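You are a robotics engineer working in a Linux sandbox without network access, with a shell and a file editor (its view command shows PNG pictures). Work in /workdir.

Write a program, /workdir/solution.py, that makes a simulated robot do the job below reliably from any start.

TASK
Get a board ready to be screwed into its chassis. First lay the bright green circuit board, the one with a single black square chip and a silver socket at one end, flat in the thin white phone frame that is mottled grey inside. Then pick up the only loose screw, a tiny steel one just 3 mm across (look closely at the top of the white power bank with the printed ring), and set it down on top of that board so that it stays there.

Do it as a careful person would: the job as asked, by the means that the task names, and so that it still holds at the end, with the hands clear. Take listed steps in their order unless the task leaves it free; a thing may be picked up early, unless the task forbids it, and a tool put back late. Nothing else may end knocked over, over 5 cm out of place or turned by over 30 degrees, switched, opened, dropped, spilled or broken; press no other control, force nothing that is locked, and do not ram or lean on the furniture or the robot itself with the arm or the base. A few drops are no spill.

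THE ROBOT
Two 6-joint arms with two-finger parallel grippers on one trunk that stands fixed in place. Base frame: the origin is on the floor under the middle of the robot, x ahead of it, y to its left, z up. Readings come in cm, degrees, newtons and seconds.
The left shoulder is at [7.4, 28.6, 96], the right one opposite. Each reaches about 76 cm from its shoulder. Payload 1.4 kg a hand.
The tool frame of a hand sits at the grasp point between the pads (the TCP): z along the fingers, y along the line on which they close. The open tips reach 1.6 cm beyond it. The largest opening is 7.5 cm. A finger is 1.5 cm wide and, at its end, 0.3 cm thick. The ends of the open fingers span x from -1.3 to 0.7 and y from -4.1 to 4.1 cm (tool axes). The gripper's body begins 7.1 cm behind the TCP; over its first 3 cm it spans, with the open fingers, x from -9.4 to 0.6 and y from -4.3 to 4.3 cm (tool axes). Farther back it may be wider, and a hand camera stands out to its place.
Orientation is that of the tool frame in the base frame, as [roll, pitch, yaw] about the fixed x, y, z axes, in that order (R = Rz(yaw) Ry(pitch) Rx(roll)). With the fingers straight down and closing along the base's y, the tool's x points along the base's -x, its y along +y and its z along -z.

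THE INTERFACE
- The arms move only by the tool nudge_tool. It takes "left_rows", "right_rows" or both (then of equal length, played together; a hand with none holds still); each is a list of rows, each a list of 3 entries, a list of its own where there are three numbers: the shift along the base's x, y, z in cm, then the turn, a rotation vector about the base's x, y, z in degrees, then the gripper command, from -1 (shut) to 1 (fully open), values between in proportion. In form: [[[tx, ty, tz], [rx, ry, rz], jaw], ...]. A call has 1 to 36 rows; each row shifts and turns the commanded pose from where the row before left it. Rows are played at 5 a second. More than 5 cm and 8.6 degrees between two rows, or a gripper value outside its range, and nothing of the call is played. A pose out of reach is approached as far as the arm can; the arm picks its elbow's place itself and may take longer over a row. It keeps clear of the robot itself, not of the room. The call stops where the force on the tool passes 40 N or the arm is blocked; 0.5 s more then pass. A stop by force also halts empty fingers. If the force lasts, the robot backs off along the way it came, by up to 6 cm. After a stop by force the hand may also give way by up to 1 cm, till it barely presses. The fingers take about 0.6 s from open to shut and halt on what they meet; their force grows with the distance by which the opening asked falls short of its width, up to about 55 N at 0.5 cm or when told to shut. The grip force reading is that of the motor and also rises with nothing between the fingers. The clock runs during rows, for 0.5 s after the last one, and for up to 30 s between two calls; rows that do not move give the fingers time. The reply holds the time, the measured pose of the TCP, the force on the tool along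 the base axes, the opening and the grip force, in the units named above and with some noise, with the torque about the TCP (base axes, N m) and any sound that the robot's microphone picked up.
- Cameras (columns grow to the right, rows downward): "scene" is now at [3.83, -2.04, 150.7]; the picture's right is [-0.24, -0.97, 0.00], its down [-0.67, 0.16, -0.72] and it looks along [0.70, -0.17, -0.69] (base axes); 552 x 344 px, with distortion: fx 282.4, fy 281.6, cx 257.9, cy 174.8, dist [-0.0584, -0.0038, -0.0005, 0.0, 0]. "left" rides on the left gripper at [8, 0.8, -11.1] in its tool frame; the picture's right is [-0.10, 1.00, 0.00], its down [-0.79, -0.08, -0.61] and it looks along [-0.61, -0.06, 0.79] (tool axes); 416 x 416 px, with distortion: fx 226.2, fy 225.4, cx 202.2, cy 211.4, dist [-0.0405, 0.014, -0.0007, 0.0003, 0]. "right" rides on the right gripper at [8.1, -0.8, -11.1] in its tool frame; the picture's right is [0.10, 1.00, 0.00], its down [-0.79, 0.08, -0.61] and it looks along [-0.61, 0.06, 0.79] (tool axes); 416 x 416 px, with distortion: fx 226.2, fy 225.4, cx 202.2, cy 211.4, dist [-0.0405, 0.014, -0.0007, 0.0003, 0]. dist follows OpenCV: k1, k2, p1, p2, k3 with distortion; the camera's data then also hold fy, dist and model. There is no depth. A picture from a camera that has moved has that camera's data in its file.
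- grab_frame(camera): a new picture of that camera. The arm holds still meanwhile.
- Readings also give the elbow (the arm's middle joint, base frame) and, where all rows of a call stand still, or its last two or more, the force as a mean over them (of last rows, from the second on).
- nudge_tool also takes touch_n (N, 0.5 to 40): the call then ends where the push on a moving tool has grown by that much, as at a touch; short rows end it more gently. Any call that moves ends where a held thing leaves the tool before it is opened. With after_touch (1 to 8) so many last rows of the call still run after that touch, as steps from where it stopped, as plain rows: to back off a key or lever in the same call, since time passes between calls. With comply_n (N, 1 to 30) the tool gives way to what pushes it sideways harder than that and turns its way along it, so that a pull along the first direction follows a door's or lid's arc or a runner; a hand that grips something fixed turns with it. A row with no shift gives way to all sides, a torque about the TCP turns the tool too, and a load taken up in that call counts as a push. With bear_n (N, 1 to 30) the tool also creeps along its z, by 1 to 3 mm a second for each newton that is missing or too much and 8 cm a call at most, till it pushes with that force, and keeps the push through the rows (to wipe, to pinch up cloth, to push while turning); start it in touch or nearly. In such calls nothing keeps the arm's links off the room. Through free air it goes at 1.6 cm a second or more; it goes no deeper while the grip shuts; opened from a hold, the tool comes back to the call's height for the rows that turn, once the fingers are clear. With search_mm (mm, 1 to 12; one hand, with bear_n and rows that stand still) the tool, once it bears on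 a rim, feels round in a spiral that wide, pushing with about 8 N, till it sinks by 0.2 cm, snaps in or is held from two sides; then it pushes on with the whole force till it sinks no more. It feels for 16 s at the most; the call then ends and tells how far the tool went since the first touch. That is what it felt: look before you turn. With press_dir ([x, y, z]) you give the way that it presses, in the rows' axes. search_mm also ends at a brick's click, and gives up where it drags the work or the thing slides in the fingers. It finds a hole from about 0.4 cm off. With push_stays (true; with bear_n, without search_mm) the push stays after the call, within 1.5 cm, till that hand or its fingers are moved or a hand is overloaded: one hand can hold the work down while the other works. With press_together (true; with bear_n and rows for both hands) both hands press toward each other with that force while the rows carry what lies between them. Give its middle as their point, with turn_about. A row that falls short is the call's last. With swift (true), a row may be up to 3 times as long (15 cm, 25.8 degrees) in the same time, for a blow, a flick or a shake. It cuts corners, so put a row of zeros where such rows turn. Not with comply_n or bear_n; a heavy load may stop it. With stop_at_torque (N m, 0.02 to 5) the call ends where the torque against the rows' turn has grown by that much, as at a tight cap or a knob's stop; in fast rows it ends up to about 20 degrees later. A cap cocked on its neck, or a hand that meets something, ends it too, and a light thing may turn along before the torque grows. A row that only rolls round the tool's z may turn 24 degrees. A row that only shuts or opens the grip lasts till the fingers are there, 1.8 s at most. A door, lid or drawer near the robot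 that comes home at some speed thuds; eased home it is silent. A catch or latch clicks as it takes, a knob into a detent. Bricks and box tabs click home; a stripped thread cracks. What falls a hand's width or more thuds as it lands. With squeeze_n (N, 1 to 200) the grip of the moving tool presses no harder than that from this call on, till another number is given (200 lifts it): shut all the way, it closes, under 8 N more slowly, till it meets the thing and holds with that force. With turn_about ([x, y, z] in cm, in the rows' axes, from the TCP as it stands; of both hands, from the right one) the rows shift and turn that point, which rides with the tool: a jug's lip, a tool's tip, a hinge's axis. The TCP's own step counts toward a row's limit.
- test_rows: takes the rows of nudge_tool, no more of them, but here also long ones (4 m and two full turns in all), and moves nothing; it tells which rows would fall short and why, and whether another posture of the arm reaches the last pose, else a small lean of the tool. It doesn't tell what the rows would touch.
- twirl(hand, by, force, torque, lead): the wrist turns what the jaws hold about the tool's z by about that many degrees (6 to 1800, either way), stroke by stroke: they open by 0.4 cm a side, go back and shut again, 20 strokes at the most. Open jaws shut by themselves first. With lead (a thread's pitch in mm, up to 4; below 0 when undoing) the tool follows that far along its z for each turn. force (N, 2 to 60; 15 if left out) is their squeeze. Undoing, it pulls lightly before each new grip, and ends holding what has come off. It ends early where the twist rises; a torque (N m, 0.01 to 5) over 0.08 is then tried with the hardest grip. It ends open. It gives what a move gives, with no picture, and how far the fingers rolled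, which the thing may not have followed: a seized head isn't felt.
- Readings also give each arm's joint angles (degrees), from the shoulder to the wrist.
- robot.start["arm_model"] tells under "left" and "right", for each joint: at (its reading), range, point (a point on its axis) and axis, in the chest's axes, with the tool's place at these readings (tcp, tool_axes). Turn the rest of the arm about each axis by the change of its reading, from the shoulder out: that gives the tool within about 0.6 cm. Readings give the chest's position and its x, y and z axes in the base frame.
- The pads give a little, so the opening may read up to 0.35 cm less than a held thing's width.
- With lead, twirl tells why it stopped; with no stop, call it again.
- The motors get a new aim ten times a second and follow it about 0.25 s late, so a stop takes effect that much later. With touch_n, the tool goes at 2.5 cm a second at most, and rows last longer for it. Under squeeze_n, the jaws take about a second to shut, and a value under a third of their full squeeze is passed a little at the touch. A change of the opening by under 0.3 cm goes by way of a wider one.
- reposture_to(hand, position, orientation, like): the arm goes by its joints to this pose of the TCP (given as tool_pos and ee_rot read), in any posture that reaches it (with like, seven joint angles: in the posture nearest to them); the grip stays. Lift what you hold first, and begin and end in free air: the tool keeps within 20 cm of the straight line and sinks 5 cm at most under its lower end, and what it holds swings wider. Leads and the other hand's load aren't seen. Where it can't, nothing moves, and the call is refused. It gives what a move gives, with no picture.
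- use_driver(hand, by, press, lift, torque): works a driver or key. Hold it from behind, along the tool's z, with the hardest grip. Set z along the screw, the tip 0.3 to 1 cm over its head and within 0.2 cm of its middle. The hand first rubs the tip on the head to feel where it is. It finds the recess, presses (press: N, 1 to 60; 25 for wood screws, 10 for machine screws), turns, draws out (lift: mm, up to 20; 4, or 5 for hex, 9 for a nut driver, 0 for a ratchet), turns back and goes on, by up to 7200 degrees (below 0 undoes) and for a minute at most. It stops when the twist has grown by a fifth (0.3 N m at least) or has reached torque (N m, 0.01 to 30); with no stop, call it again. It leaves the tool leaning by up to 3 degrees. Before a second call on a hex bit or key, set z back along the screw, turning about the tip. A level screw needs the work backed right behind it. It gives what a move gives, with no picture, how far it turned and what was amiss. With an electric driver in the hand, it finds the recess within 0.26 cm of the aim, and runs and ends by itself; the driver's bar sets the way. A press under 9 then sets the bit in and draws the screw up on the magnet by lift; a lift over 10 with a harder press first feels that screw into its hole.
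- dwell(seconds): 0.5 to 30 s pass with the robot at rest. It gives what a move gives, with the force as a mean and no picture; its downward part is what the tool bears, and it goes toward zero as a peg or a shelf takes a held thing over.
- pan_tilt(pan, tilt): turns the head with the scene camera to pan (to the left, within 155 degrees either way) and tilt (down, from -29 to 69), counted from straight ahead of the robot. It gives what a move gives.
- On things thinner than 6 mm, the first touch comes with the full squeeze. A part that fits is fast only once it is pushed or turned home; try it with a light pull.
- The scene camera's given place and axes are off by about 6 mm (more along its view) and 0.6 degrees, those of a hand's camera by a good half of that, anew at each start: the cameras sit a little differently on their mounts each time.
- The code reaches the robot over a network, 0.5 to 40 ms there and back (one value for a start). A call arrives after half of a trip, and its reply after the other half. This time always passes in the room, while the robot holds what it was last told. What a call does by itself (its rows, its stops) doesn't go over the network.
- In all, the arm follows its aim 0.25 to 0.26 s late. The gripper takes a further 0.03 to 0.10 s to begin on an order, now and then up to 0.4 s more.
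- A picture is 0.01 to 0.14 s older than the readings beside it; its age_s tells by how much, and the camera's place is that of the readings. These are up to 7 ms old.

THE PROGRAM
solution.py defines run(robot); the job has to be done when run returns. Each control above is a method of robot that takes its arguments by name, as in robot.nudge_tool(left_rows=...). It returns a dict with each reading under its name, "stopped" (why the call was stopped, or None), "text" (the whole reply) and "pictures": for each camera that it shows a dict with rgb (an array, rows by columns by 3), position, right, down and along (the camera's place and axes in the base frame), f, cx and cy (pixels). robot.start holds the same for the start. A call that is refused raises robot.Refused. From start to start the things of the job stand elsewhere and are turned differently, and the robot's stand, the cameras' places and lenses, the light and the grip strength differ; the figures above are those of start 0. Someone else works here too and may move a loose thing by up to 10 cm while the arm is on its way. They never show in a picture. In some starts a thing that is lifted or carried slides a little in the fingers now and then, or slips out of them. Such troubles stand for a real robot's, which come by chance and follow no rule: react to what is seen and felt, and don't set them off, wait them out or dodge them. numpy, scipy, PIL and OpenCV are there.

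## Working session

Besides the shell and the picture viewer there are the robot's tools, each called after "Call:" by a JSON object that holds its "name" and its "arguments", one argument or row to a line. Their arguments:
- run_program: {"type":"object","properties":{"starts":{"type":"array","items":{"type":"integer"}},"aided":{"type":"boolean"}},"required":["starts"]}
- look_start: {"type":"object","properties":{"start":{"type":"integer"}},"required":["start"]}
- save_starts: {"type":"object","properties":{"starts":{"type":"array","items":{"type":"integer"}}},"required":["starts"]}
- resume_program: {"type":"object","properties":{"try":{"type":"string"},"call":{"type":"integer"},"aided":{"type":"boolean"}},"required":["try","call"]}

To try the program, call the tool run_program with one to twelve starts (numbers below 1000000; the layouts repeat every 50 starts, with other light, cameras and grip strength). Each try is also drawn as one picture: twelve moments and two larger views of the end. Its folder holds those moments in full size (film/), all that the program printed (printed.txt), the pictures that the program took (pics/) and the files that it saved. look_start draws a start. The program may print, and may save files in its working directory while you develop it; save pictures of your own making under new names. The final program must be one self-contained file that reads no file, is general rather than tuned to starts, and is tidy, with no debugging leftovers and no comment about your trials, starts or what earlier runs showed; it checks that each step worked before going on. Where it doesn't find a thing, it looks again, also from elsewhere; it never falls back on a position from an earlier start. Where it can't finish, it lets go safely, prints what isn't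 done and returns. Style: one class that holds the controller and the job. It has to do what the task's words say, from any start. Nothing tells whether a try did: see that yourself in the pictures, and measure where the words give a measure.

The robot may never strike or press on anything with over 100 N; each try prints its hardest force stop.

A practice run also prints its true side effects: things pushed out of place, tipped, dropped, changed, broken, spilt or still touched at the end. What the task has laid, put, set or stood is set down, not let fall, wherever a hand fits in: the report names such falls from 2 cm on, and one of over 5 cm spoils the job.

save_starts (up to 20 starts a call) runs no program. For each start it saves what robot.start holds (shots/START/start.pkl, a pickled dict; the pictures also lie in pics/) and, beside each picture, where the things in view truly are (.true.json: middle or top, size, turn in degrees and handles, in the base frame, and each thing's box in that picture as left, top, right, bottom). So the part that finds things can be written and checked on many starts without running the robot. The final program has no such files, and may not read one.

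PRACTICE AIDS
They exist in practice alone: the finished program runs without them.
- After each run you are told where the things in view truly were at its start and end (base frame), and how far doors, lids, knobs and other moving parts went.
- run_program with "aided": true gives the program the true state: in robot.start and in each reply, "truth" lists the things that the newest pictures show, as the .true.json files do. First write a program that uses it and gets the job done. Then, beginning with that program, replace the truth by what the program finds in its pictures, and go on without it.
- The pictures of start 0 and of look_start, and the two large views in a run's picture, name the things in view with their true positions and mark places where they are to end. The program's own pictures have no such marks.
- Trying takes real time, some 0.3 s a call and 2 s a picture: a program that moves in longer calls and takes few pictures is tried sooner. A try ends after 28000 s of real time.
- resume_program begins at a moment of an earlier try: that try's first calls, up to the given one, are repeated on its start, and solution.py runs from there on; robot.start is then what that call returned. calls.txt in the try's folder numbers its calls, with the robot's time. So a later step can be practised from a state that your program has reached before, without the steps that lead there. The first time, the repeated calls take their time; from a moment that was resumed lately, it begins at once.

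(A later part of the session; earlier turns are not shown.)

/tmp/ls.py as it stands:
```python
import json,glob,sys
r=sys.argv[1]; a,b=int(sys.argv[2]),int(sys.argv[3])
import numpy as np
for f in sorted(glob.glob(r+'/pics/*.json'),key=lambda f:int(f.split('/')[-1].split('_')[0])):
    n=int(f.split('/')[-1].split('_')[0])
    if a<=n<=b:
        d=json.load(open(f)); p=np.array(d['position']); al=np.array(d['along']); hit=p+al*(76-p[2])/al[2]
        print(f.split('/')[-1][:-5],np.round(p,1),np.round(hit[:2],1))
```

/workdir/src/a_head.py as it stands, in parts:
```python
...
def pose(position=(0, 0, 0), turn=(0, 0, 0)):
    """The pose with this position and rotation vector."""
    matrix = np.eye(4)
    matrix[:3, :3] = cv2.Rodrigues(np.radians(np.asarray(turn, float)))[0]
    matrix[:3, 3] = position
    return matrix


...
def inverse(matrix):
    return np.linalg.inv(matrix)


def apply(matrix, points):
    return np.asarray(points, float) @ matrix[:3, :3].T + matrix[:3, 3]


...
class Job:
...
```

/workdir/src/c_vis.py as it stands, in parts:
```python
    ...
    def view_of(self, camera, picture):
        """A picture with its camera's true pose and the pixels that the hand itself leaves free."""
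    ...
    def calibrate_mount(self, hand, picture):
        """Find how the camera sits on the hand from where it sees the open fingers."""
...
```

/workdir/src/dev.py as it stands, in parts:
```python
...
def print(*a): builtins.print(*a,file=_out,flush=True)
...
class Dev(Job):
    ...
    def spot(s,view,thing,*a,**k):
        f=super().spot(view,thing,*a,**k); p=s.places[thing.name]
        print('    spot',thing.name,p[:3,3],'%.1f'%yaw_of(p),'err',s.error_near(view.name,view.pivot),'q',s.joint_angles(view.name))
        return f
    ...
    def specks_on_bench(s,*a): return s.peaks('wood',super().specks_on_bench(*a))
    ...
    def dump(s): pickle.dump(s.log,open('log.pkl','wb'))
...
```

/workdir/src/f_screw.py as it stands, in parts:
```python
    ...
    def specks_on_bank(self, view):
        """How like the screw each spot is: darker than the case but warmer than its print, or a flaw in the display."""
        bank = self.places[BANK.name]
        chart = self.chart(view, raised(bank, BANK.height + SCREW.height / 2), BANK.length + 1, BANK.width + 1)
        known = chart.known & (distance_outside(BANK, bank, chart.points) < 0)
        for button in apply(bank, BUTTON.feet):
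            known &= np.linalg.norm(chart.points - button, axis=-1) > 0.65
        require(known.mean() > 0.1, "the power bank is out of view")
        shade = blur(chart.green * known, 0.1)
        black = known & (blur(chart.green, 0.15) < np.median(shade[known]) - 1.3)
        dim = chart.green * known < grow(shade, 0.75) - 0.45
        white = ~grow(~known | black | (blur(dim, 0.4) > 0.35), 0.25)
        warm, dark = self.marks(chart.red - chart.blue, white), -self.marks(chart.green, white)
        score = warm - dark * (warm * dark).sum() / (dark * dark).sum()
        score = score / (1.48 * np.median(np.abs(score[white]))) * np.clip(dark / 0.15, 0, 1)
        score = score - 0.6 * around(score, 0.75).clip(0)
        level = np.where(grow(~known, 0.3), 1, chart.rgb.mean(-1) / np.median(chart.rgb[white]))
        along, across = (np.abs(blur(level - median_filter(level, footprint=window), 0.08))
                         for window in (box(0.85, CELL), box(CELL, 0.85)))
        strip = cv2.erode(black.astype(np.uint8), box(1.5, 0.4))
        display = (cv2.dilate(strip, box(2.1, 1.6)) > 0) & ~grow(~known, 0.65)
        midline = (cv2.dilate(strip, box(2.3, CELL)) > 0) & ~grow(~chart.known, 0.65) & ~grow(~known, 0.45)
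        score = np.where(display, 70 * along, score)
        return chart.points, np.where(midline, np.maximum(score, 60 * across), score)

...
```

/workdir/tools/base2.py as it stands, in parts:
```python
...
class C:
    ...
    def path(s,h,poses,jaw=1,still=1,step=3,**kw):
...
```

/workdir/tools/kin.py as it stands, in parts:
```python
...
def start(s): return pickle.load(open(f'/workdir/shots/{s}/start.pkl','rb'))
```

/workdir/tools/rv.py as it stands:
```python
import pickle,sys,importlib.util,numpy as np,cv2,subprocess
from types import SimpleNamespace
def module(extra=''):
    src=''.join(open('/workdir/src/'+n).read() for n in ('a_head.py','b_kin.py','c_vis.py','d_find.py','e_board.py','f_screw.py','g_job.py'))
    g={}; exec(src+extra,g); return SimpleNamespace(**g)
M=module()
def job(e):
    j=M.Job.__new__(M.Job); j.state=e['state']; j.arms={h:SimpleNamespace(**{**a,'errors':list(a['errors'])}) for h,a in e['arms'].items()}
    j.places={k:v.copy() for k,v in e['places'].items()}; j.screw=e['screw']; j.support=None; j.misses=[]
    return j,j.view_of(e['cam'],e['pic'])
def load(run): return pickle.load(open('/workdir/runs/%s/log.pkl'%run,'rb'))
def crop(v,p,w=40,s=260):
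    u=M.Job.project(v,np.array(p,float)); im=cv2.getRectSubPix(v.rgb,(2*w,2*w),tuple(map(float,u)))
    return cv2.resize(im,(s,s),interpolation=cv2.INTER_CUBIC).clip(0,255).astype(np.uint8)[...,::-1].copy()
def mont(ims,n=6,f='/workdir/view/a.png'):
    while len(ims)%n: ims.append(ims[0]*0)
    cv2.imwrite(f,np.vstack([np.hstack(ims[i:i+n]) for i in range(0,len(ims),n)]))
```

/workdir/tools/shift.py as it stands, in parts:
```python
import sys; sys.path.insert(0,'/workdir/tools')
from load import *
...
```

View /workdir/view/a.png

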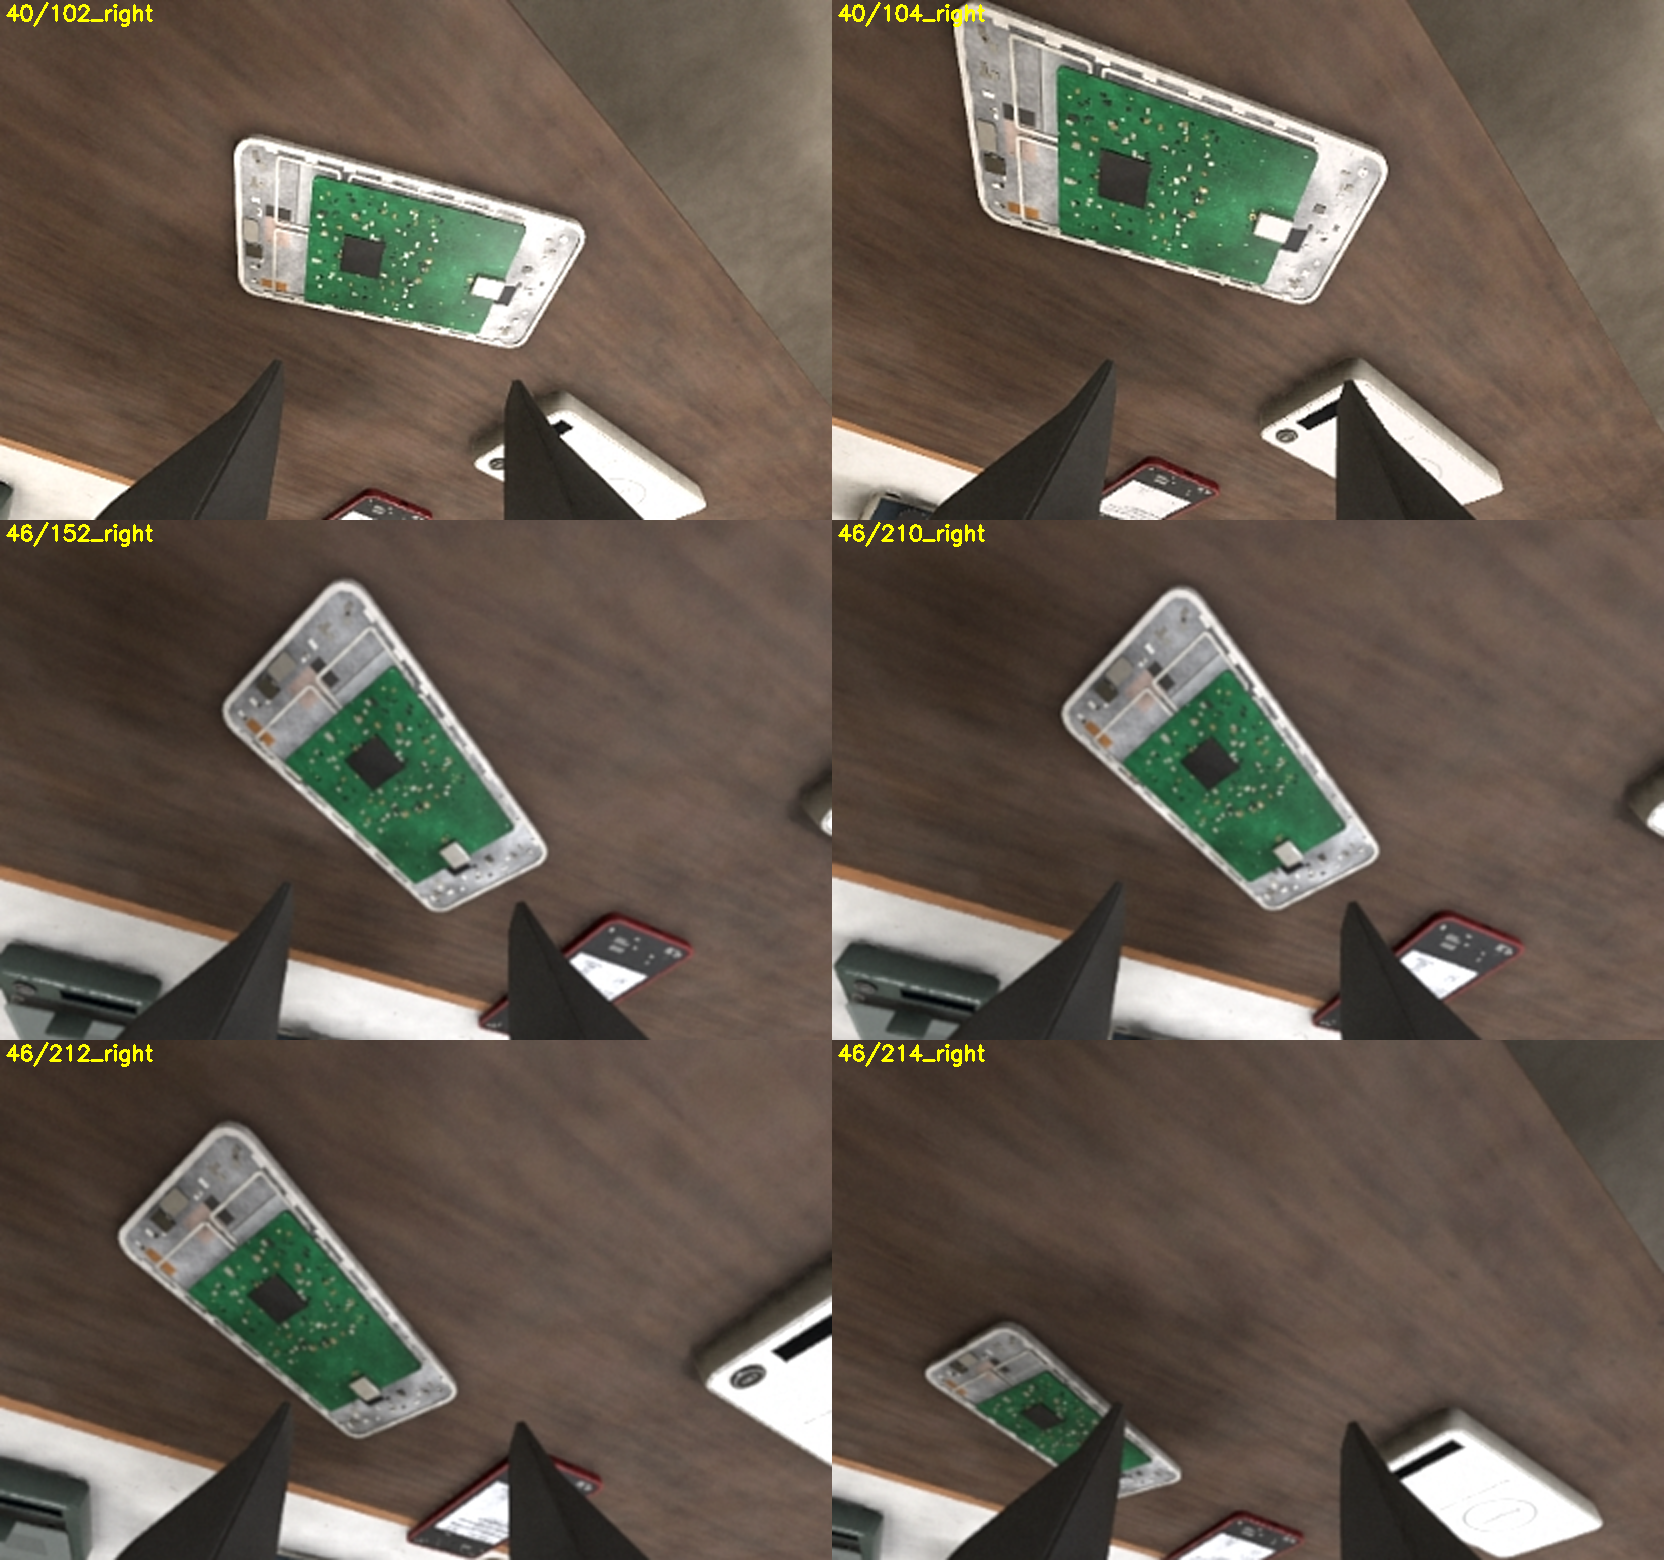

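```bash
cd /workdir; python3 - <<'E'
import cv2,numpy as np
def c(s,n,x0,y0,w,h):
    im=cv2.imread(f'/workdir/runs/071_start{s}/pics/{n}.png')[y0:y0+h,x0:x0+w]; im=cv2.resize(im,(800,600),interpolation=cv2.INTER_CUBIC); cv2.putText(im,f'{s}/{n}',(5,20),0,.7,(0,255,255),2); return im
ims=[c(40,'046_right',110,50,190,142),c(40,'102_right',110,50,190,142),c(46,'152_right',90,25,240,180),c(46,'210_right',94,28,240,180)]
cv2.imwrite('view/a.png',np.vstack([np.hstack(ims[:2]),np.hstack(ims[2:])]))
E
sed -n 66,77p runs/071_start40/calls.txt | tr '\n' ';'; sed -n 160,173p runs/071_start46/calls.txt | tr '\n' ';'
```

```text
66 103.4 s grab_frame;67 105.0 s nudge_tool;68 106.1 s nudge_tool;69 107.2 s nudge_tool;70 108.5 s nudge_tool;71 109.8 s nudge_tool;72 111.4 s nudge_tool;73 115.4 s nudge_tool;74 117.0 s nudge_tool;75 118.9 s nudge_tool;76 124.8 s nudge_tool;77 125.8 s pan_tilt;160 261.8 s nudge_tool;161 263.1 s nudge_tool;162 264.2 s nudge_tool;163 265.3 s nudge_tool;164 266.7 s nudge_tool;165 268.0 s nudge_tool;166 269.1 s nudge_tool;167 270.9 s nudge_tool;168 275.2 s nudge_tool;169 277.6 s nudge_tool;170 279.5 s nudge_tool;171 285.8 s nudge_tool;172 286.8 s pan_tilt;173 286.9 s grab_frame;
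```

View /workdir/view/a.png

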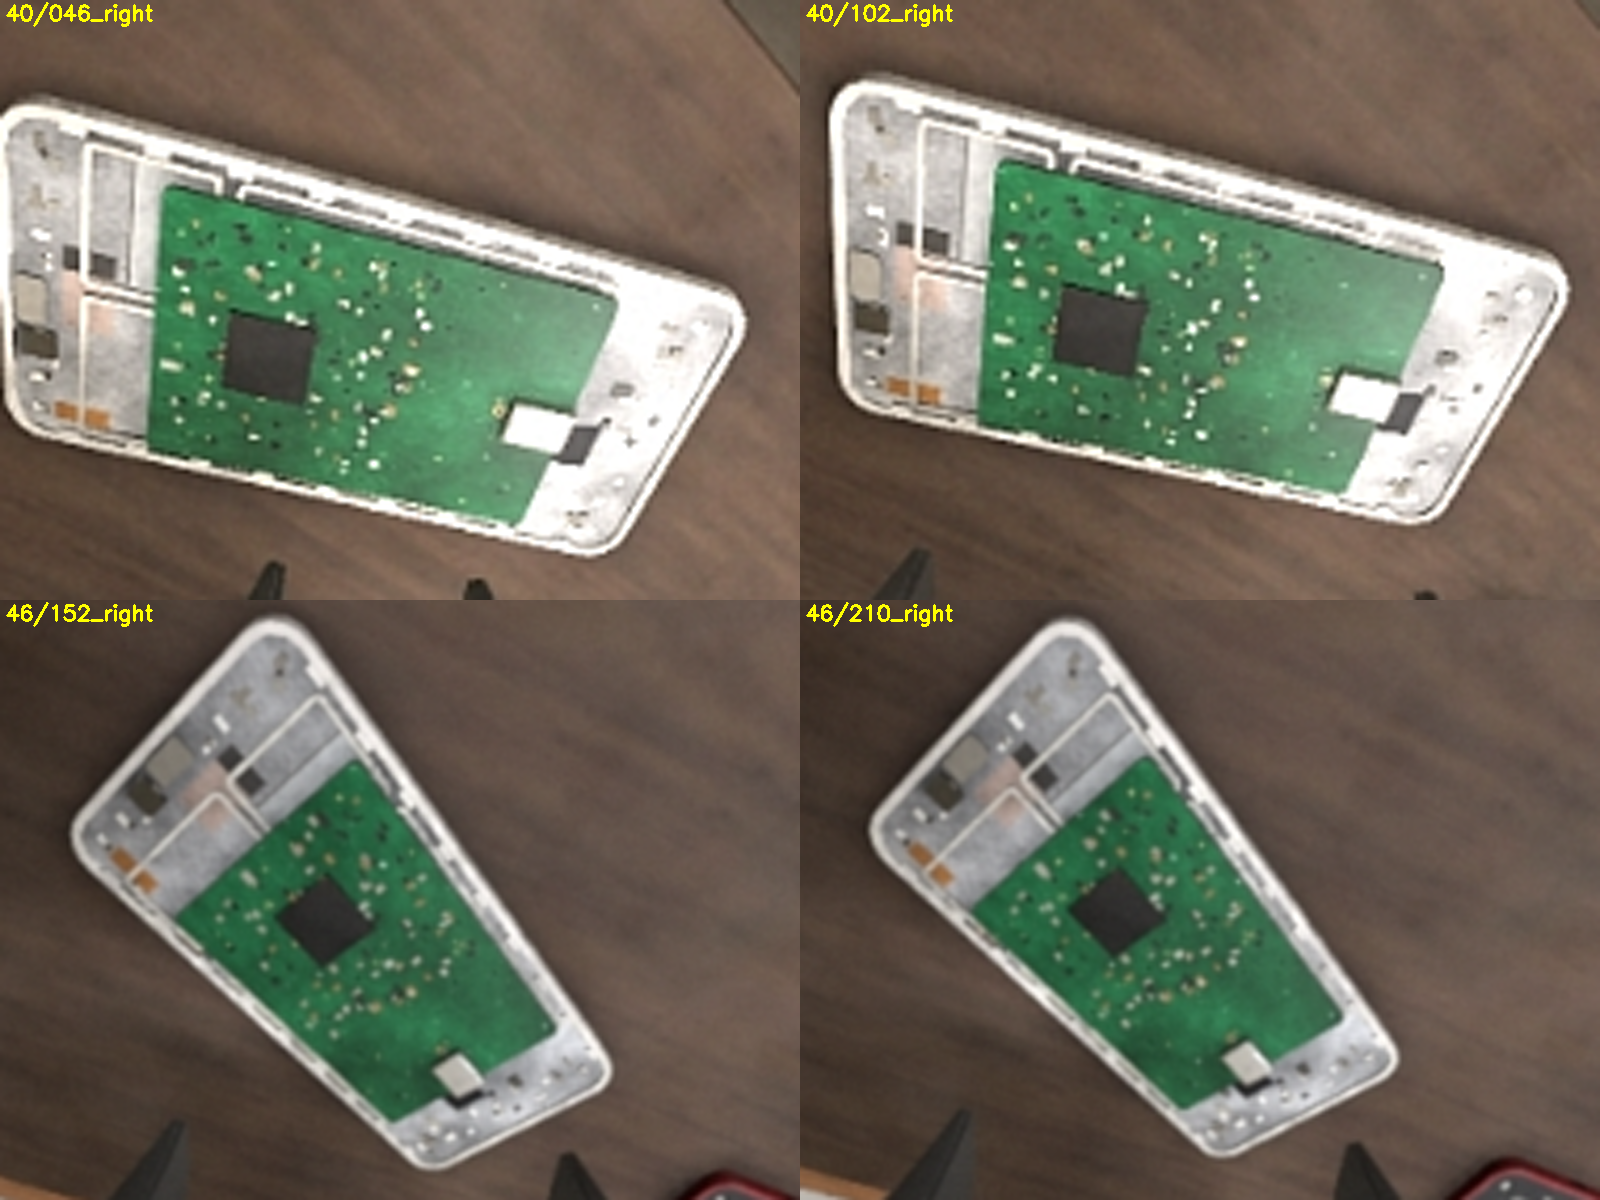

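```bash
cd /workdir; cat > /tmp/b1.py <<'E'
import sys,glob,json; sys.path.insert(0,'/workdir/tools')
from rv import *
np.set_printoptions(precision=1,suppress=True)
R='/workdir/runs/071_start40/pics/'
j=M.Job(SimpleNamespace(start=pickle.load(open('/workdir/shots/29/start.pkl','rb'))))
def pic(n):
    d=json.load(open(R+'%s.json'%n)); d['rgb']=cv2.imread(R+'%s.png'%n)[...,::-1].copy(); return d
for h in M.HANDS: j.calibrate_mount(h,pic('000_'+h))
ims=[]; V=[]
names=sorted([f.split('/')[-1][:-5] for f in glob.glob(R+'*.json') if 'scene' not in f],key=lambda n:int(n.split('_')[0]))
for n in [n for n in names if 99<=int(n.split('_')[0])<=200]:
    j.places={'power bank':M.pose((47.9,15,76),(0,0,90)),'frame':M.pose((43,-7.2,76),(0,0,114)),'board':M.pose((43,-7,76.6),(0,0,114))}
    v=j.view_of(n.split('_')[1],pic(n)); F0=j.places['frame']
    try: j.spot(v,M.FRAME)
    except RuntimeError: continue
    F=j.places['frame']; c=M.apply(F,(2.5,-3.9,0))
    try: P,S=j.specks_on_bench(v,c,5)
    except RuntimeError: continue
    i=np.unravel_index(S.argmax(),S.shape); print(n,'%.1f'%S[i],M.apply(M.inverse(F),P[i]),v.camera[:3,3])
    im=crop(v,c,25); cv2.putText(im,n,(3,15),0,.5,(0,255,255),1); ims.append(im); V.append((n,v,dict(j.places)))
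mont(ims); pickle.dump(V,open('/tmp/v40.pkl','wb'))
E
python3 /tmp/b1.py; python3 /tmp/ls.py runs/071_start49 100 215 | head -30
```

```text
099_right 1.6 [ 2.6 -8.6  0.1] [ 34.1 -14.1  95.3]
102_right 2.1 [-1.2 -4.7  0.1] [ 33.5 -12.9  95.2]
104_right 1.2 [-1.4 -4.7  0.1] [34.1 -9.8 93.8]
125_right 1.3 [-1.2 -6.6  0.1] [ 24.8 -11.2  94.2]
127_right 0.9 [ 5.9 -6.3  0.1] [ 32.8 -18.7  93.7]
131_left 1.8 [ 4.8 -9.5  0.1] [34.1 16.2 95.1]
137_right 1.5 [-2.7 -5.4  0.1] [ 22.7 -19.8  93.7]
141_left 2.0 [ 4.5 -6.5  0.1] [23.8 17.4 94.2]
144_right 1.9 [ 0.3 -4.8  0.1] [ 43.3 -17.6  94. ]
148_left 5.7 [ 3.1 -4.1  0.1] [44.2 14.9 95.1]
151_right 1.4 [-0.5 -4.9  0.1] [ 32.  -26.5  93.7]
164_left 1.8 [-0.  -5.8  0.1] [37.8 19.5 96.7]
175_right 1.2 [ 5.1 -7.7  0.1] [ 34.1 -14.1  95.5]
192_left 2.4 [-2.2 -4.8  0.1] [38.4 13.7 94.5]
195_right 2.2 [-2.  -6.2  0.1] [ 33.  -13.7  95.4]
199_left 2.1 [-1.3 -6.5  0.1] [27.9 15.3 94.2]
101_scene [  3.   -0.6 149.2] [56.3 -4.4]
103_right [ 47.7 -13.2  92.7] [84.8  6.2]
107_left [36.7 17.1 95.7] [61.5 16. ]
109_left [41.2 16.  88.5] [69.4 14.9]
112_left [46.3  4.1 89.4] [ 79.7 -21. ]
114_left [38.6 19.2 95.5] [58.2 10.7]
118_left [39.7 20.5 90.7] [59.1 13.2]
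125_left [38.6 20.7 88. ] [52.5 15.4]
135_left [38.1 20.7 87.8] [52.2 15.4]
149_scene [  3.   -0.6 149.2] [56.3 -4.4]
151_right [ 47.5 -13.2  92.6] [84.5  6.2]
155_left [37.  17.3 95.9] [60.8 16.1]
157_left [41.2 15.9 88.5] [69.2 14.8]
159_left [36.2 15.7 94.3] [58.9 15.1]
161_left [41.1 13.2 88.2] [67.9  7.4]
164_left [36.2 15.3 94.4] [59.  14.6]
166_left [40.9 18.6 88.3] [69.4 22.5]
168_left [37.4 21.1 93.7] [56.2 14. ]
170_left [27.1 22.3 94. ] [45.5 12.8]
172_left [38.7 12.5 94.3] [57.  -0.1]
175_left [36.8 28.8 93.8] [57.2 26.7]
177_left [47.2 20.8 94. ] [71.2 13.3]
179_left [28.8 13.8 94.2] [44.5 -0.7]
181_left [25.8 29.3 94.2] [47.1 26.6]
184_left [45.6 13.  91.8] [72.7 -1.3]
186_left [46.3 28.8 92.5] [69.  26.6]
189_right [ 46.6 -13.8  92.8] [84.   5.5]
192_right [ 37.3 -12.3  93.2] [60.8  4.4]
194_right [ 46.7 -11.7  93. ] [77.1  5.8]
196_right [ 53.8 -12.2  88.8] [122.7  20.5]
```

View /workdir/view/a.png

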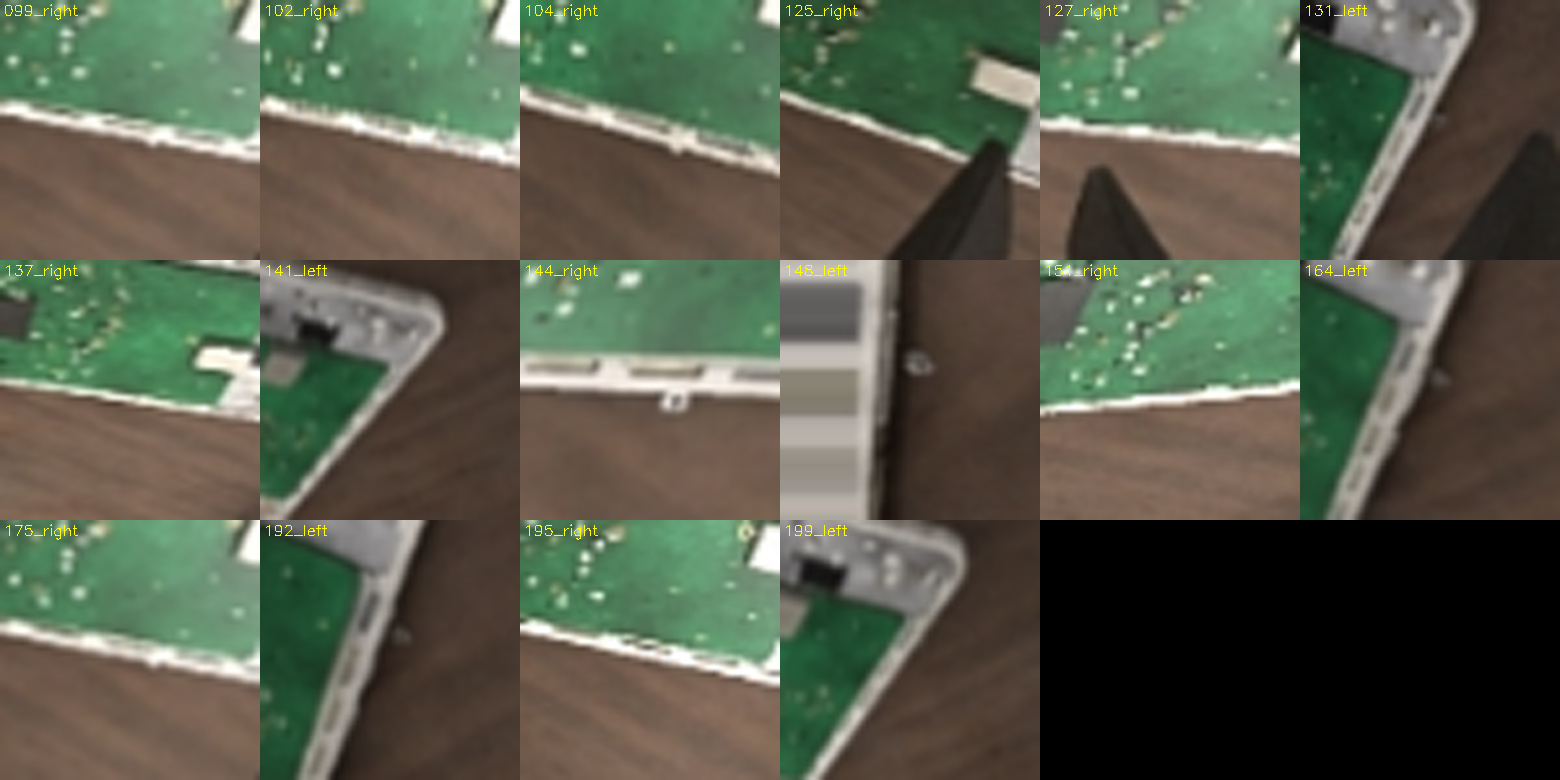

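```bash
cd /workdir; wc -l solution.py src/*.py; cat src/f_screw.py
```

```text
  1233 solution.py
   142 src/a_head.py
   285 src/b_kin.py
   194 src/c_vis.py
   100 src/d_find.py
    77 src/dev.py
   152 src/e_board.py
   314 src/f_screw.py
    42 src/g_job.py
     4 src/z_run.py
  2543 total

    # ------------------------------------------------------------------ seeing the screw

    def chart(self, view, place, length, width):
        """A picture redrawn as seen from straight above, on a level patch around a pose."""
        x, y = np.meshgrid(np.arange(-length / 2, length / 2, CELL), np.arange(-width / 2, width / 2, CELL))
        points = apply(place, np.stack([x, y, 0 * x], -1))
        pixels = self.project(view, points).astype(np.float32)
        rgb = cv2.remap(view.rgb, pixels, None, cv2.INTER_CUBIC).clip(0)
        red, green, blue = np.log(rgb + 20).transpose(2, 0, 1)
        return SimpleNamespace(points=points, rgb=rgb, red=red, green=green, blue=blue,
                               known=self.sample(view.free, pixels) > 0.99)

    @staticmethod
    def marks(image, known, fine=0.09, coarse=0.4):
        """What stands out from its surroundings at about the screw's size."""
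        sharp, soft = (blur(image * known, sigma) / (blur(known, sigma) + 1e-6) for sigma in (fine, coarse))
        return (sharp - soft) * known

    @staticmethod
    def middle_of_peak(points, score):
        near = np.linalg.norm(points - points[np.unravel_index(score.argmax(), score.shape)], axis=-1) < 0.5
        return np.average(points[near], axis=0, weights=(score[near] - 0.4 * score.max()).clip(0))

    def specks_on_bank(self, view):
        """How like the screw each spot is: darker than the case but warmer than its print, or a flaw in the display."""
        bank = self.places[BANK.name]
        chart = self.chart(view, raised(bank, BANK.height + SCREW.height / 2), BANK.length + 1, BANK.width + 1)
        known = chart.known & (distance_outside(BANK, bank, chart.points) < 0)
        for button in apply(bank, BUTTON.feet):
            known &= np.linalg.norm(chart.points - button, axis=-1) > 0.65
        require(known.mean() > 0.1, "the power bank is out of view")
        shade = blur(chart.green * known, 0.1)
        black = known & (blur(chart.green, 0.15) < np.median(shade[known]) - 1.3)
        dim = chart.green * known < grow(shade, 0.75) - 0.45
        white = ~grow(~known | black | (blur(dim, 0.4) > 0.35), 0.25)
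        warm, dark = self.marks(chart.red - chart.blue, white), -self.marks(chart.green, white)
        score = warm - dark * (warm * dark).sum() / (dark * dark).sum()
        score = score / (1.48 * np.median(np.abs(score[white]))) * np.clip(dark / 0.15, 0, 1)
        score = score - 0.6 * around(score, 0.75).clip(0)
        level = np.where(grow(~known, 0.3), 1, chart.rgb.mean(-1) / np.median(chart.rgb[white]))
        along, across = (np.abs(blur(level - median_filter(level, footprint=window), 0.08))
                         for window in (box(0.85, CELL), box(CELL, 0.85)))
        strip = cv2.erode(black.astype(np.uint8), box(1.5, 0.4))
        display = (cv2.dilate(strip, box(2.1, 1.6)) > 0) & ~grow(~known, 0.65)
        midline = (cv2.dilate(strip, box(2.3, CELL)) > 0) & ~grow(~chart.known, 0.65) & ~grow(~known, 0.45)
        score = np.where(display, 70 * along, score)
        return chart.points, np.where(midline, np.maximum(score, 60 * across), score)

    def specks_on_bench(self, view, centre, radius):
        """How like the screw each spot is: greyer than the plain brown wood all round it."""
        chart = self.chart(view, pose((*centre[:2], BENCH_HEIGHT + SCREW.height / 4)), 2 * radius, 2 * radius)
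        clear, rays = ~grow(~chart.known, 0.5), view.camera[:3, 3] - chart.points
        for thing, share in itertools.product((BANK, FRAME), (0, 0.5, 1)):
            crossings = chart.points + rays * share * thing.height / rays[..., 2:]
            clear &= distance_outside(thing, self.places[thing.name], crossings) > 0.25
        require(clear.mean() > 0.1, "the bench is out of view")
        warm, grey = blur(chart.red - chart.blue, 0.15), blur(chart.blue - 0.8 * chart.red, 0.1)
        foreign = (np.abs(warm / np.median(warm[clear]) - 1) > 0.5) & clear
        plain = clear & (around(foreign, 0.75) == 0) & (blur(foreign, 1.0) < 0.1)
        plain &= np.abs(chart.points - centre)[..., :2].max(-1) < radius - 0.7
        return chart.points, 110 * (grey - np.minimum(around(grey, 0.35), around(grey, 0.6))) * plain

    def specks_on_board(self):
        """How like the screw each spot of the board is: greyer than before, above all where the screw was last."""
        images, known = [], True
        for view in (self.bare_view, self.board_view):
            chart = self.chart(view, raised(view.board, BOARD.height), BOARD.length, BOARD.width)
            known &= chart.known & (distance_outside(BOARD, view.board, chart.points) < -0.25)
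            images.append(chart.blue - 0.8 * chart.green)
        before, after = (self.marks(image, known, 0.11, 0.6) for image in images)
        warp = np.eye(2, 3, dtype=np.float32)
        with suppress(cv2.error):
            warp = cv2.findTransformECC(after, before, warp, cv2.MOTION_AFFINE)[1]
        before = cv2.warpAffine(before, warp, before.shape[::-1], flags=cv2.INTER_LINEAR | cv2.WARP_INVERSE_MAP)
        weight = 90 + 45 * np.exp(-np.linalg.norm((chart.points - self.screw)[..., :2], axis=-1) ** 2 / 4)
        return chart.points, weight * (after - 1.3 * grow(before, 0.1).clip(0)) * ~grow(~known, 0.1)

    def orient(self, view, *things):
        """Correct a view by those of these things that it shows well enough."""
        for thing in things:
            with suppress(RuntimeError):
                self.spot(view, thing, radius=0)
        return view

    def search_bank(self, along):
        bank = self.places[BANK.name]
        hand, facing = self.nearer_hand(bank[:3, 3]), wrap(yaw_of(bank) - 90, 180)
        self.inspect(hand, BANK, facing, 18)
        ahead = apply(pose(self.places[BANK.name][:3, 3], (0, 0, facing)), (5, along, BANK.height + 3))
        self.travel(hand, resting_pose(ahead, facing + 2 * along, 34))
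        return BANK, *self.specks_on_bank(self.orient(self.look(hand), BANK))

    def search_board(self, _):
        require(self.board_is_seated(), "the board has left its seat")
        return BOARD, *self.specks_on_board()

    def search_bench(self, point):
        hand = self.nearer_hand(point)
        self.park(other_hand(hand))
        facing = self.bearing(hand, point) + (0, 45, -45)[self.vain_searches % 3]
        self.travel(hand, self.viewpoint(hand, point, facing))
        return None, *self.specks_on_bench(self.orient(self.look(hand), BANK, FRAME), point, 10)

    def find_screw(self):
        """Search outward from where the screw was last, till a speck leaves no doubt; else take the likeliest."""
        def gap(thing, point):
            return distance_outside(thing, self.places[thing.name], point)

        last = self.screw if self.bare_view else self.places[BANK.name][:3, 3]
        searches = [(gap(BANK, last) + abs(along) / 10, self.search_bank, along) for along in (0, -5, 5)]
        if self.bare_view:
            searches.append((gap(FRAME, last), self.search_board, None))
        for step in itertools.product(range(-33, 34, 11), repeat=2):
            point = np.r_[last[:2] + step, BENCH_HEIGHT]
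            if min(np.hypot(*step), gap(BANK, point) + 5, gap(FRAME, point) + 5) < 16:
                searches.append((np.hypot(*step) + 1, self.search_bench, point))
        best, found = 6 if self.vain_searches == 0 else 5, None
        for _, search, where in sorted(searches, key=lambda entry: entry[0]):
            with suppress(RuntimeError):
                support, points, score = search(where)
                for miss in self.misses:
                    score = score * np.where(np.linalg.norm((points - miss)[..., :2], axis=-1) < 0.7, 0.8, 1)
                if score.max() > best:
                    best, found = score.max(), (self.middle_of_peak(points, score), support)
            if best > 9:
                break
        self.vain_searches += found is None
        require(found, "the screw is nowhere to be seen")
        point, self.support = found
        self.screw = np.r_[point[:2], BENCH_HEIGHT + (self.support.height if self.support else 0)]

    def sight_screw(self, view, touching):
        """Find the screw again close to its last place.

        Fingers that touch the surface tell its true height. The screw's last place holds where their shadow hides
        it, or where it is faint and a second search has led here.
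        """
        if self.support:
            points, score = self.specks_on_bank(self.orient(view, BANK))
        else:
            points, score = self.specks_on_bench(self.orient(view, BANK, FRAME), self.screw, 5)
        distance = np.linalg.norm((points - self.screw)[..., :2], axis=-1)
        score = score * (0.5 + 0.5 * np.exp(-distance ** 2 / 0.8)) * (distance < (1.5 if touching else 3.5))
        require(touching or score.max() > 4 or len(self.misses) > 1, "the screw is no longer where it was")
        if score.max() > (6 if touching else 3):
            self.screw = np.r_[self.middle_of_peak(points, score)[:2], self.screw[2]]
        ray = (view.camera[:3, 3] - self.screw) * [1, 1, 0] / (view.camera[2, 3] - self.screw[2])
        return self.screw + touching * ray * (apply(view.hand, TIP_CORNERS)[:, 2].min() - self.screw[2])

    # ------------------------------------------------------------------ moving the screw

    def crowding(self, hand, target, opening):
        """How far fingers with this opening intrude on the things around their tips on their way down."""
        edges = apply(target, [(x - slope * rise, side * (opening / 2 + 0.45), -rise)
                               for x, slope in ((-0.5, 0.75), (0.7, 0))
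                               for side in np.linspace(-1, 1, 7) for rise in np.arange(0, 3.1, 0.5)])
        way_up = apply(pose(turn=(0, 0, self.bearing(hand, target[:3, 3]))), (0.5, 0, 1))
        edges = np.concatenate([edges + height * way_up for height in (0, 1.4)])
        obstacles = [(thing, self.places[thing.name]) for thing in (BANK, FRAME)
                     if distance_outside(thing, self.places[thing.name], target[:3, 3]) > 0]
        obstacles += [(BUTTON, self.places[BANK.name] @ pose(foot)) for foot in BUTTON.feet]
        obstacles += [(SOCKET, self.places[BOARD.name] @ pose(SOCKET.foot))]
        gap = min(np.maximum(distance_outside(thing, place, edges), edges[:, 2] - place[2, 3] - thing.height).min()
                  for thing, place in obstacles)
        return max(0, 0.4 - gap)

    def stance(self, hand, point, opening, least_lean=8):
        """The easiest way for the fingertips to rest around a point, and its cost."""
        best = SimpleNamespace(cost=np.inf, lean=np.inf)
        if not self.reaches(hand, resting_pose(point, self.bearing(hand, point), STEEPEST_LEAN), 3):
            return best
        for cost, turn, lean in sorted((0.3 * lean + abs(turn) / 10, turn, lean) for turn in range(-90, 91, 15)
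                                       for lean in range(least_lean, STEEPEST_LEAN, 2)):
            yaw = self.bearing(hand, point) + turn
            target = resting_pose(point, yaw, lean)
            cost += 40 * self.crowding(hand, target, opening)
            if cost < best.cost:
                cost += self.strain(hand, target, 3)
                if cost < best.cost:
                    best = SimpleNamespace(cost=cost, yaw=yaw, lean=lean)
        return best

    def relay_spot(self):
        """A free spot on the bench beyond the bank's end, in the bank's axes, that both hands reach with ease."""
        def awkwardness(spot):
            point = apply(self.places[BANK.name], spot)
            gap = min(distance_outside(thing, self.places[thing.name], point) for thing in (BANK, FRAME))
            return max(self.stretch(hand, point) for hand in HANDS) + 10 * max(0, 4 - gap)

        return min(itertools.product(range(-22, 23, 2), range(-6, 7, 2), [0]), key=awkwardness)

    def plan_screw(self):
        """The hand that takes the screw and where it puts it: on the board, or on the bench for the other hand.

        Fingers that lean far tend to flick the screw away, so a hand that would have to lets the other bring it.
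        On the white bank the screw doesn't show from every side, so the hand that has found it there takes it.
        """
        leans = {hand: self.stance(hand, self.screw, SCREW.opening).lean for hand in HANDS}
        if self.support is BANK:
            leans[other_hand(self.nearer_hand(self.places[BANK.name][:3, 3]))] = np.inf
        plans = []
        for hand, (spot, cost) in itertools.product(HANDS, SCREW_SPOTS.items()):
            put = self.stance(hand, apply(self.places[BOARD.name], (*spot, BOARD.height)), SCREW.parting)
            plans.append((cost + put.cost + 12 * (leans[hand] > 20), hand, (*spot, BOARD.height), put.lean))
        cost, hand, spot, lean = min(plans)
        require(cost < np.inf, "the board is out of reach")
        if leans[hand] > max(20, leans[other_hand(hand)] + 8):
            return other_hand(hand), BANK, self.relay_spot(), 0
        return hand, BOARD, spot, lean

    def pick_screw(self, hand, least_lean, depth=0.0):
        """Close in by sight till the fingertips rest on either side of the screw, this far past it, and grip it.

        After some vain grips in a row, the hand aims a little short of that and beyond it by turns.
        """
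        def sight(touching=False):
            point = self.sight_screw(self.look(hand), touching)
            return resting_pose(apply(pose(point, (0, 0, stance.yaw)), (depth, 0, 0)), stance.yaw, stance.lean)

        depth += (0, 0, -0.1, 0.1)[self.vain_grips % 4]
        self.park(other_hand(hand))
        if self.support:
            self.inspect(hand, self.support)
        stance = self.stance(hand, self.screw, SCREW.opening, least_lean)
        require(stance.cost < np.inf, "the screw is out of reach")
        self.misses.append(self.screw)
        self.set_jaw(hand, SCREW.opening)
        target = self.approach(hand, resting_pose(self.screw, stance.yaw, stance.lean), (3,), sight)
        require(self.crowding(hand, target, SCREW.opening) < 0.85, "the fingers have no room around the screw")
        creep = pose(apply(pose(turn=(0, 0, stance.yaw)), (0.1, 0, 0)))
        for _ in range(5):
            short = inverse(creep)
            target = creep @ self.land(hand, short @ target, (0.18, 0.2), 1.6, lambda: short @ sight(True))
            landed = self.where(hand)
            self.narrow(hand)
            self.stay_down(hand)
            if self.is_over(hand, target, (0.16, 0.25)):
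                self.vain_grips += 1
                self.grasp(hand, SCREW)
                self.vain_grips = 0
                self.misses.pop()
                return stance.lean
            creep = pose((self.where(hand) - landed + creep)[:3, 3] * [0.5, 0.5, 0])
            self.set_jaw(hand, SCREW.opening)
            self.lift(hand, POISE_HEIGHT)
        require(False, "the fingers keep creeping away from the screw")

    def holds_shank(self, hand):
        """Whether the fingers hold the screw by its shank, as they can only while it stands on its head."""
        return self.opening(hand) < SCREW.width / 2

    def put_screw(self, hand, thing, spot, least_lean):
        """Carry the screw low over the bench, set the fingertips down on a spot in a thing's axes and let go.

        The fingertips creep outward as they come to bear, so they aim a little short.
        """
        def target():
            ahead = pose(apply(self.places[thing.name], spot), (0, 0, stance.yaw))
            return resting_pose(apply(ahead, (-CREEP, 0, 0)), stance.yaw, stance.lean)

        def sight():
            with suppress(RuntimeError):
                self.spot(self.look(hand), landmark, radius)
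            require(self.holds(hand), "the screw has slipped from the fingers")
            return target()

        landmark, radius = (FRAME, 13) if thing is BOARD else (thing, 0)
        stance = self.stance(hand, apply(self.places[thing.name], spot), SCREW.parting, least_lean)
        require(stance.cost < np.inf, "the place for the screw is out of reach")
        try:
            self.rise(hand)
            self.land(hand, self.approach(hand, target(), (CARRY_HEIGHT - target()[2, 3],), sight), (1.0, 1.0), 1.6)
        except RuntimeError:
            if not self.holds(hand):
                self.screw, self.support = self.where(hand)[:3, 3], landmark
            raise
        self.screw, self.support = self.where(hand)[:3, 3], landmark
        self.release(hand)

    def stand_screw_up(self):
        """Turn a screw that lies on its side onto its head by leaning the hand, one way and the other by turns."""
        self.find_screw()
        hand = self.nearer_hand(self.screw)
        before, after = (0, STEEPEST_LEAN - 1) if sum(self.poor_grips) % 2 else (STEEPEST_LEAN - 3, 0)
        self.pick_screw(hand, before)
        self.put_screw(hand, BANK, self.relay_spot(), after)

    def move_screw(self):
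        """Carry the screw on once the grip is good.

        After a grip on its head the hand stays farther back, where the edge of its pads clears the head of a
        standing screw; three such grips in a row tell that it lies on its side.
        """
        hand, thing, spot, lean = self.plan_screw()
        if thing is BOARD and hand != self.board_view.name:
            self.inspect(hand, FRAME)
        self.bare_view = self.bare_view or self.board_view
        lean = self.pick_screw(hand, max(SHANK_LEAN, lean - 24), -0.12 * sum(self.poor_grips[-2:]))
        self.poor_grips.append(not self.holds_shank(hand))
        if self.poor_grips[-1] and sum(self.poor_grips) + len(self.troubles) < 16:
            self.release(hand)
            if sum(self.poor_grips[-3:]) == 3:
                self.stand_screw_up()
        else:
            self.put_screw(hand, thing, spot, lean - 4)

    def set_screw(self):
        for _ in range(14):
            self.find_screw()
            if self.support is BOARD:
                return
            self.move_screw()
        require(False, "the screw keeps ending up elsewhere")
```

```bash
cd /workdir; cat /tmp/b1.py; cat src/g_job.py; ls runs | tail -30; ls runs | sed 's/.*start//' | sort -n | uniq | tr '\n' ' '
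```

```text
import sys,glob,json; sys.path.insert(0,'/workdir/tools')
from rv import *
np.set_printoptions(precision=1,suppress=True)
R='/workdir/runs/071_start40/pics/'
j=M.Job(SimpleNamespace(start=pickle.load(open('/workdir/shots/29/start.pkl','rb'))))
def pic(n):
    d=json.load(open(R+'%s.json'%n)); d['rgb']=cv2.imread(R+'%s.png'%n)[...,::-1].copy(); return d
for h in M.HANDS: j.calibrate_mount(h,pic('000_'+h))
ims=[]; V=[]
names=sorted([f.split('/')[-1][:-5] for f in glob.glob(R+'*.json') if 'scene' not in f],key=lambda n:int(n.split('_')[0]))
for n in [n for n in names if 99<=int(n.split('_')[0])<=200]:
    j.places={'power bank':M.pose((47.9,15,76),(0,0,90)),'frame':M.pose((43,-7.2,76),(0,0,114)),'board':M.pose((43,-7,76.6),(0,0,114))}
    v=j.view_of(n.split('_')[1],pic(n)); F0=j.places['frame']
    try: j.spot(v,M.FRAME)
    except RuntimeError: continue
    F=j.places['frame']; c=M.apply(F,(2.5,-3.9,0))
    try: P,S=j.specks_on_bench(v,c,5)
    except RuntimeError: continue
    i=np.unravel_index(S.argmax(),S.shape); print(n,'%.1f'%S[i],M.apply(M.inverse(F),P[i]),v.camera[:3,3])
    im=crop(v,c,25); cv2.putText(im,n,(3,15),0,.5,(0,255,255),1); ims.append(im); V.append((n,v,dict(j.places)))
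mont(ims); pickle.dump(V,open('/tmp/v40.pkl','wb'))

    # ------------------------------------------------------------------ the job

    def let_go(self):
        """Put whatever a hand still holds back where it was taken from, and lift the hands off the work."""
        for hand, arm in self.arms.items():
            self.rise(hand)
            if self.holds(hand):
                self.travel(hand, self.above(hand, arm.taken_at, 3))
                self.land(hand, arm.taken_at, (1.5, 1.5), 0.1)
                self.release(hand)
            arm.load = None

    def withdraw(self):
        self.let_go()
        for hand in HANDS:
            self.park(hand)

    def attempt(self, steps, tries):
        """Carry out steps in order, starting afresh whenever a check fails; tells how many are done."""
        for _ in range(tries):
            done = 0
            try:
                self.let_go()
                for step in steps:
                    step()
                    done += 1
                break
            except (RuntimeError, ArithmeticError, ValueError, self.robot.Refused) as trouble:
                print(f"Trouble: {trouble}.")
                self.troubles.append(str(trouble))
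                if self.troubles.count(str(trouble)) > 8 or self.vain_searches > 4:
                    break
        return done

    def run(self):
        for hand in HANDS:
            self.calibrate_mount(hand, self.robot.start["pictures"][hand])
        done = self.attempt([self.lay_board, self.set_screw], 25)
        for part in ("the board isn't laid in the frame", "the screw isn't set on the board")[done:]:
            print(f"Not done: {part}.")
        self.attempt([self.withdraw], 3)
067_start21
068_start225
068_start226
068_start227
068_start228
068_start229
068_start230
068_start231
068_start232
068_start233
068_start234
068_start235
068_start236
069_start229
070_start154
070_start166
070_start168
070_start225
070_start229
070_start236
071_start40
071_start41
071_start42
071_start43
071_start44
071_start45
071_start46
071_start47
071_start48
071_start49
0 1 2 3 4 5 6 7 8 9 10 11 12 13 14 15 16 17 18 19 20 21 22 23 24 25 26 27 28 29 30 31 32 34 35 40 41 42 43 44 45 46 47 48 49 53 58 59 61 63 66 68 69 70 71 72 73 76 77 80 81 82 83 84 85 86 87 88 89 100 101 102 103 104 106 107 109 110 111 114 117 120 121 127 130 131 150 151 152 153 154 155 156 157 158 159 160 161 162 163 164 165 166 167 168 169 170 171 172 173 174 175 176 177 178 179 180 181 182 183 184 185 186 187 188 189 200 205 207 208 209 211 214 215 216 217 218 219 220 221 222 223 224 225 226 227 228 229 230 231 232 233 234 235 236 
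```

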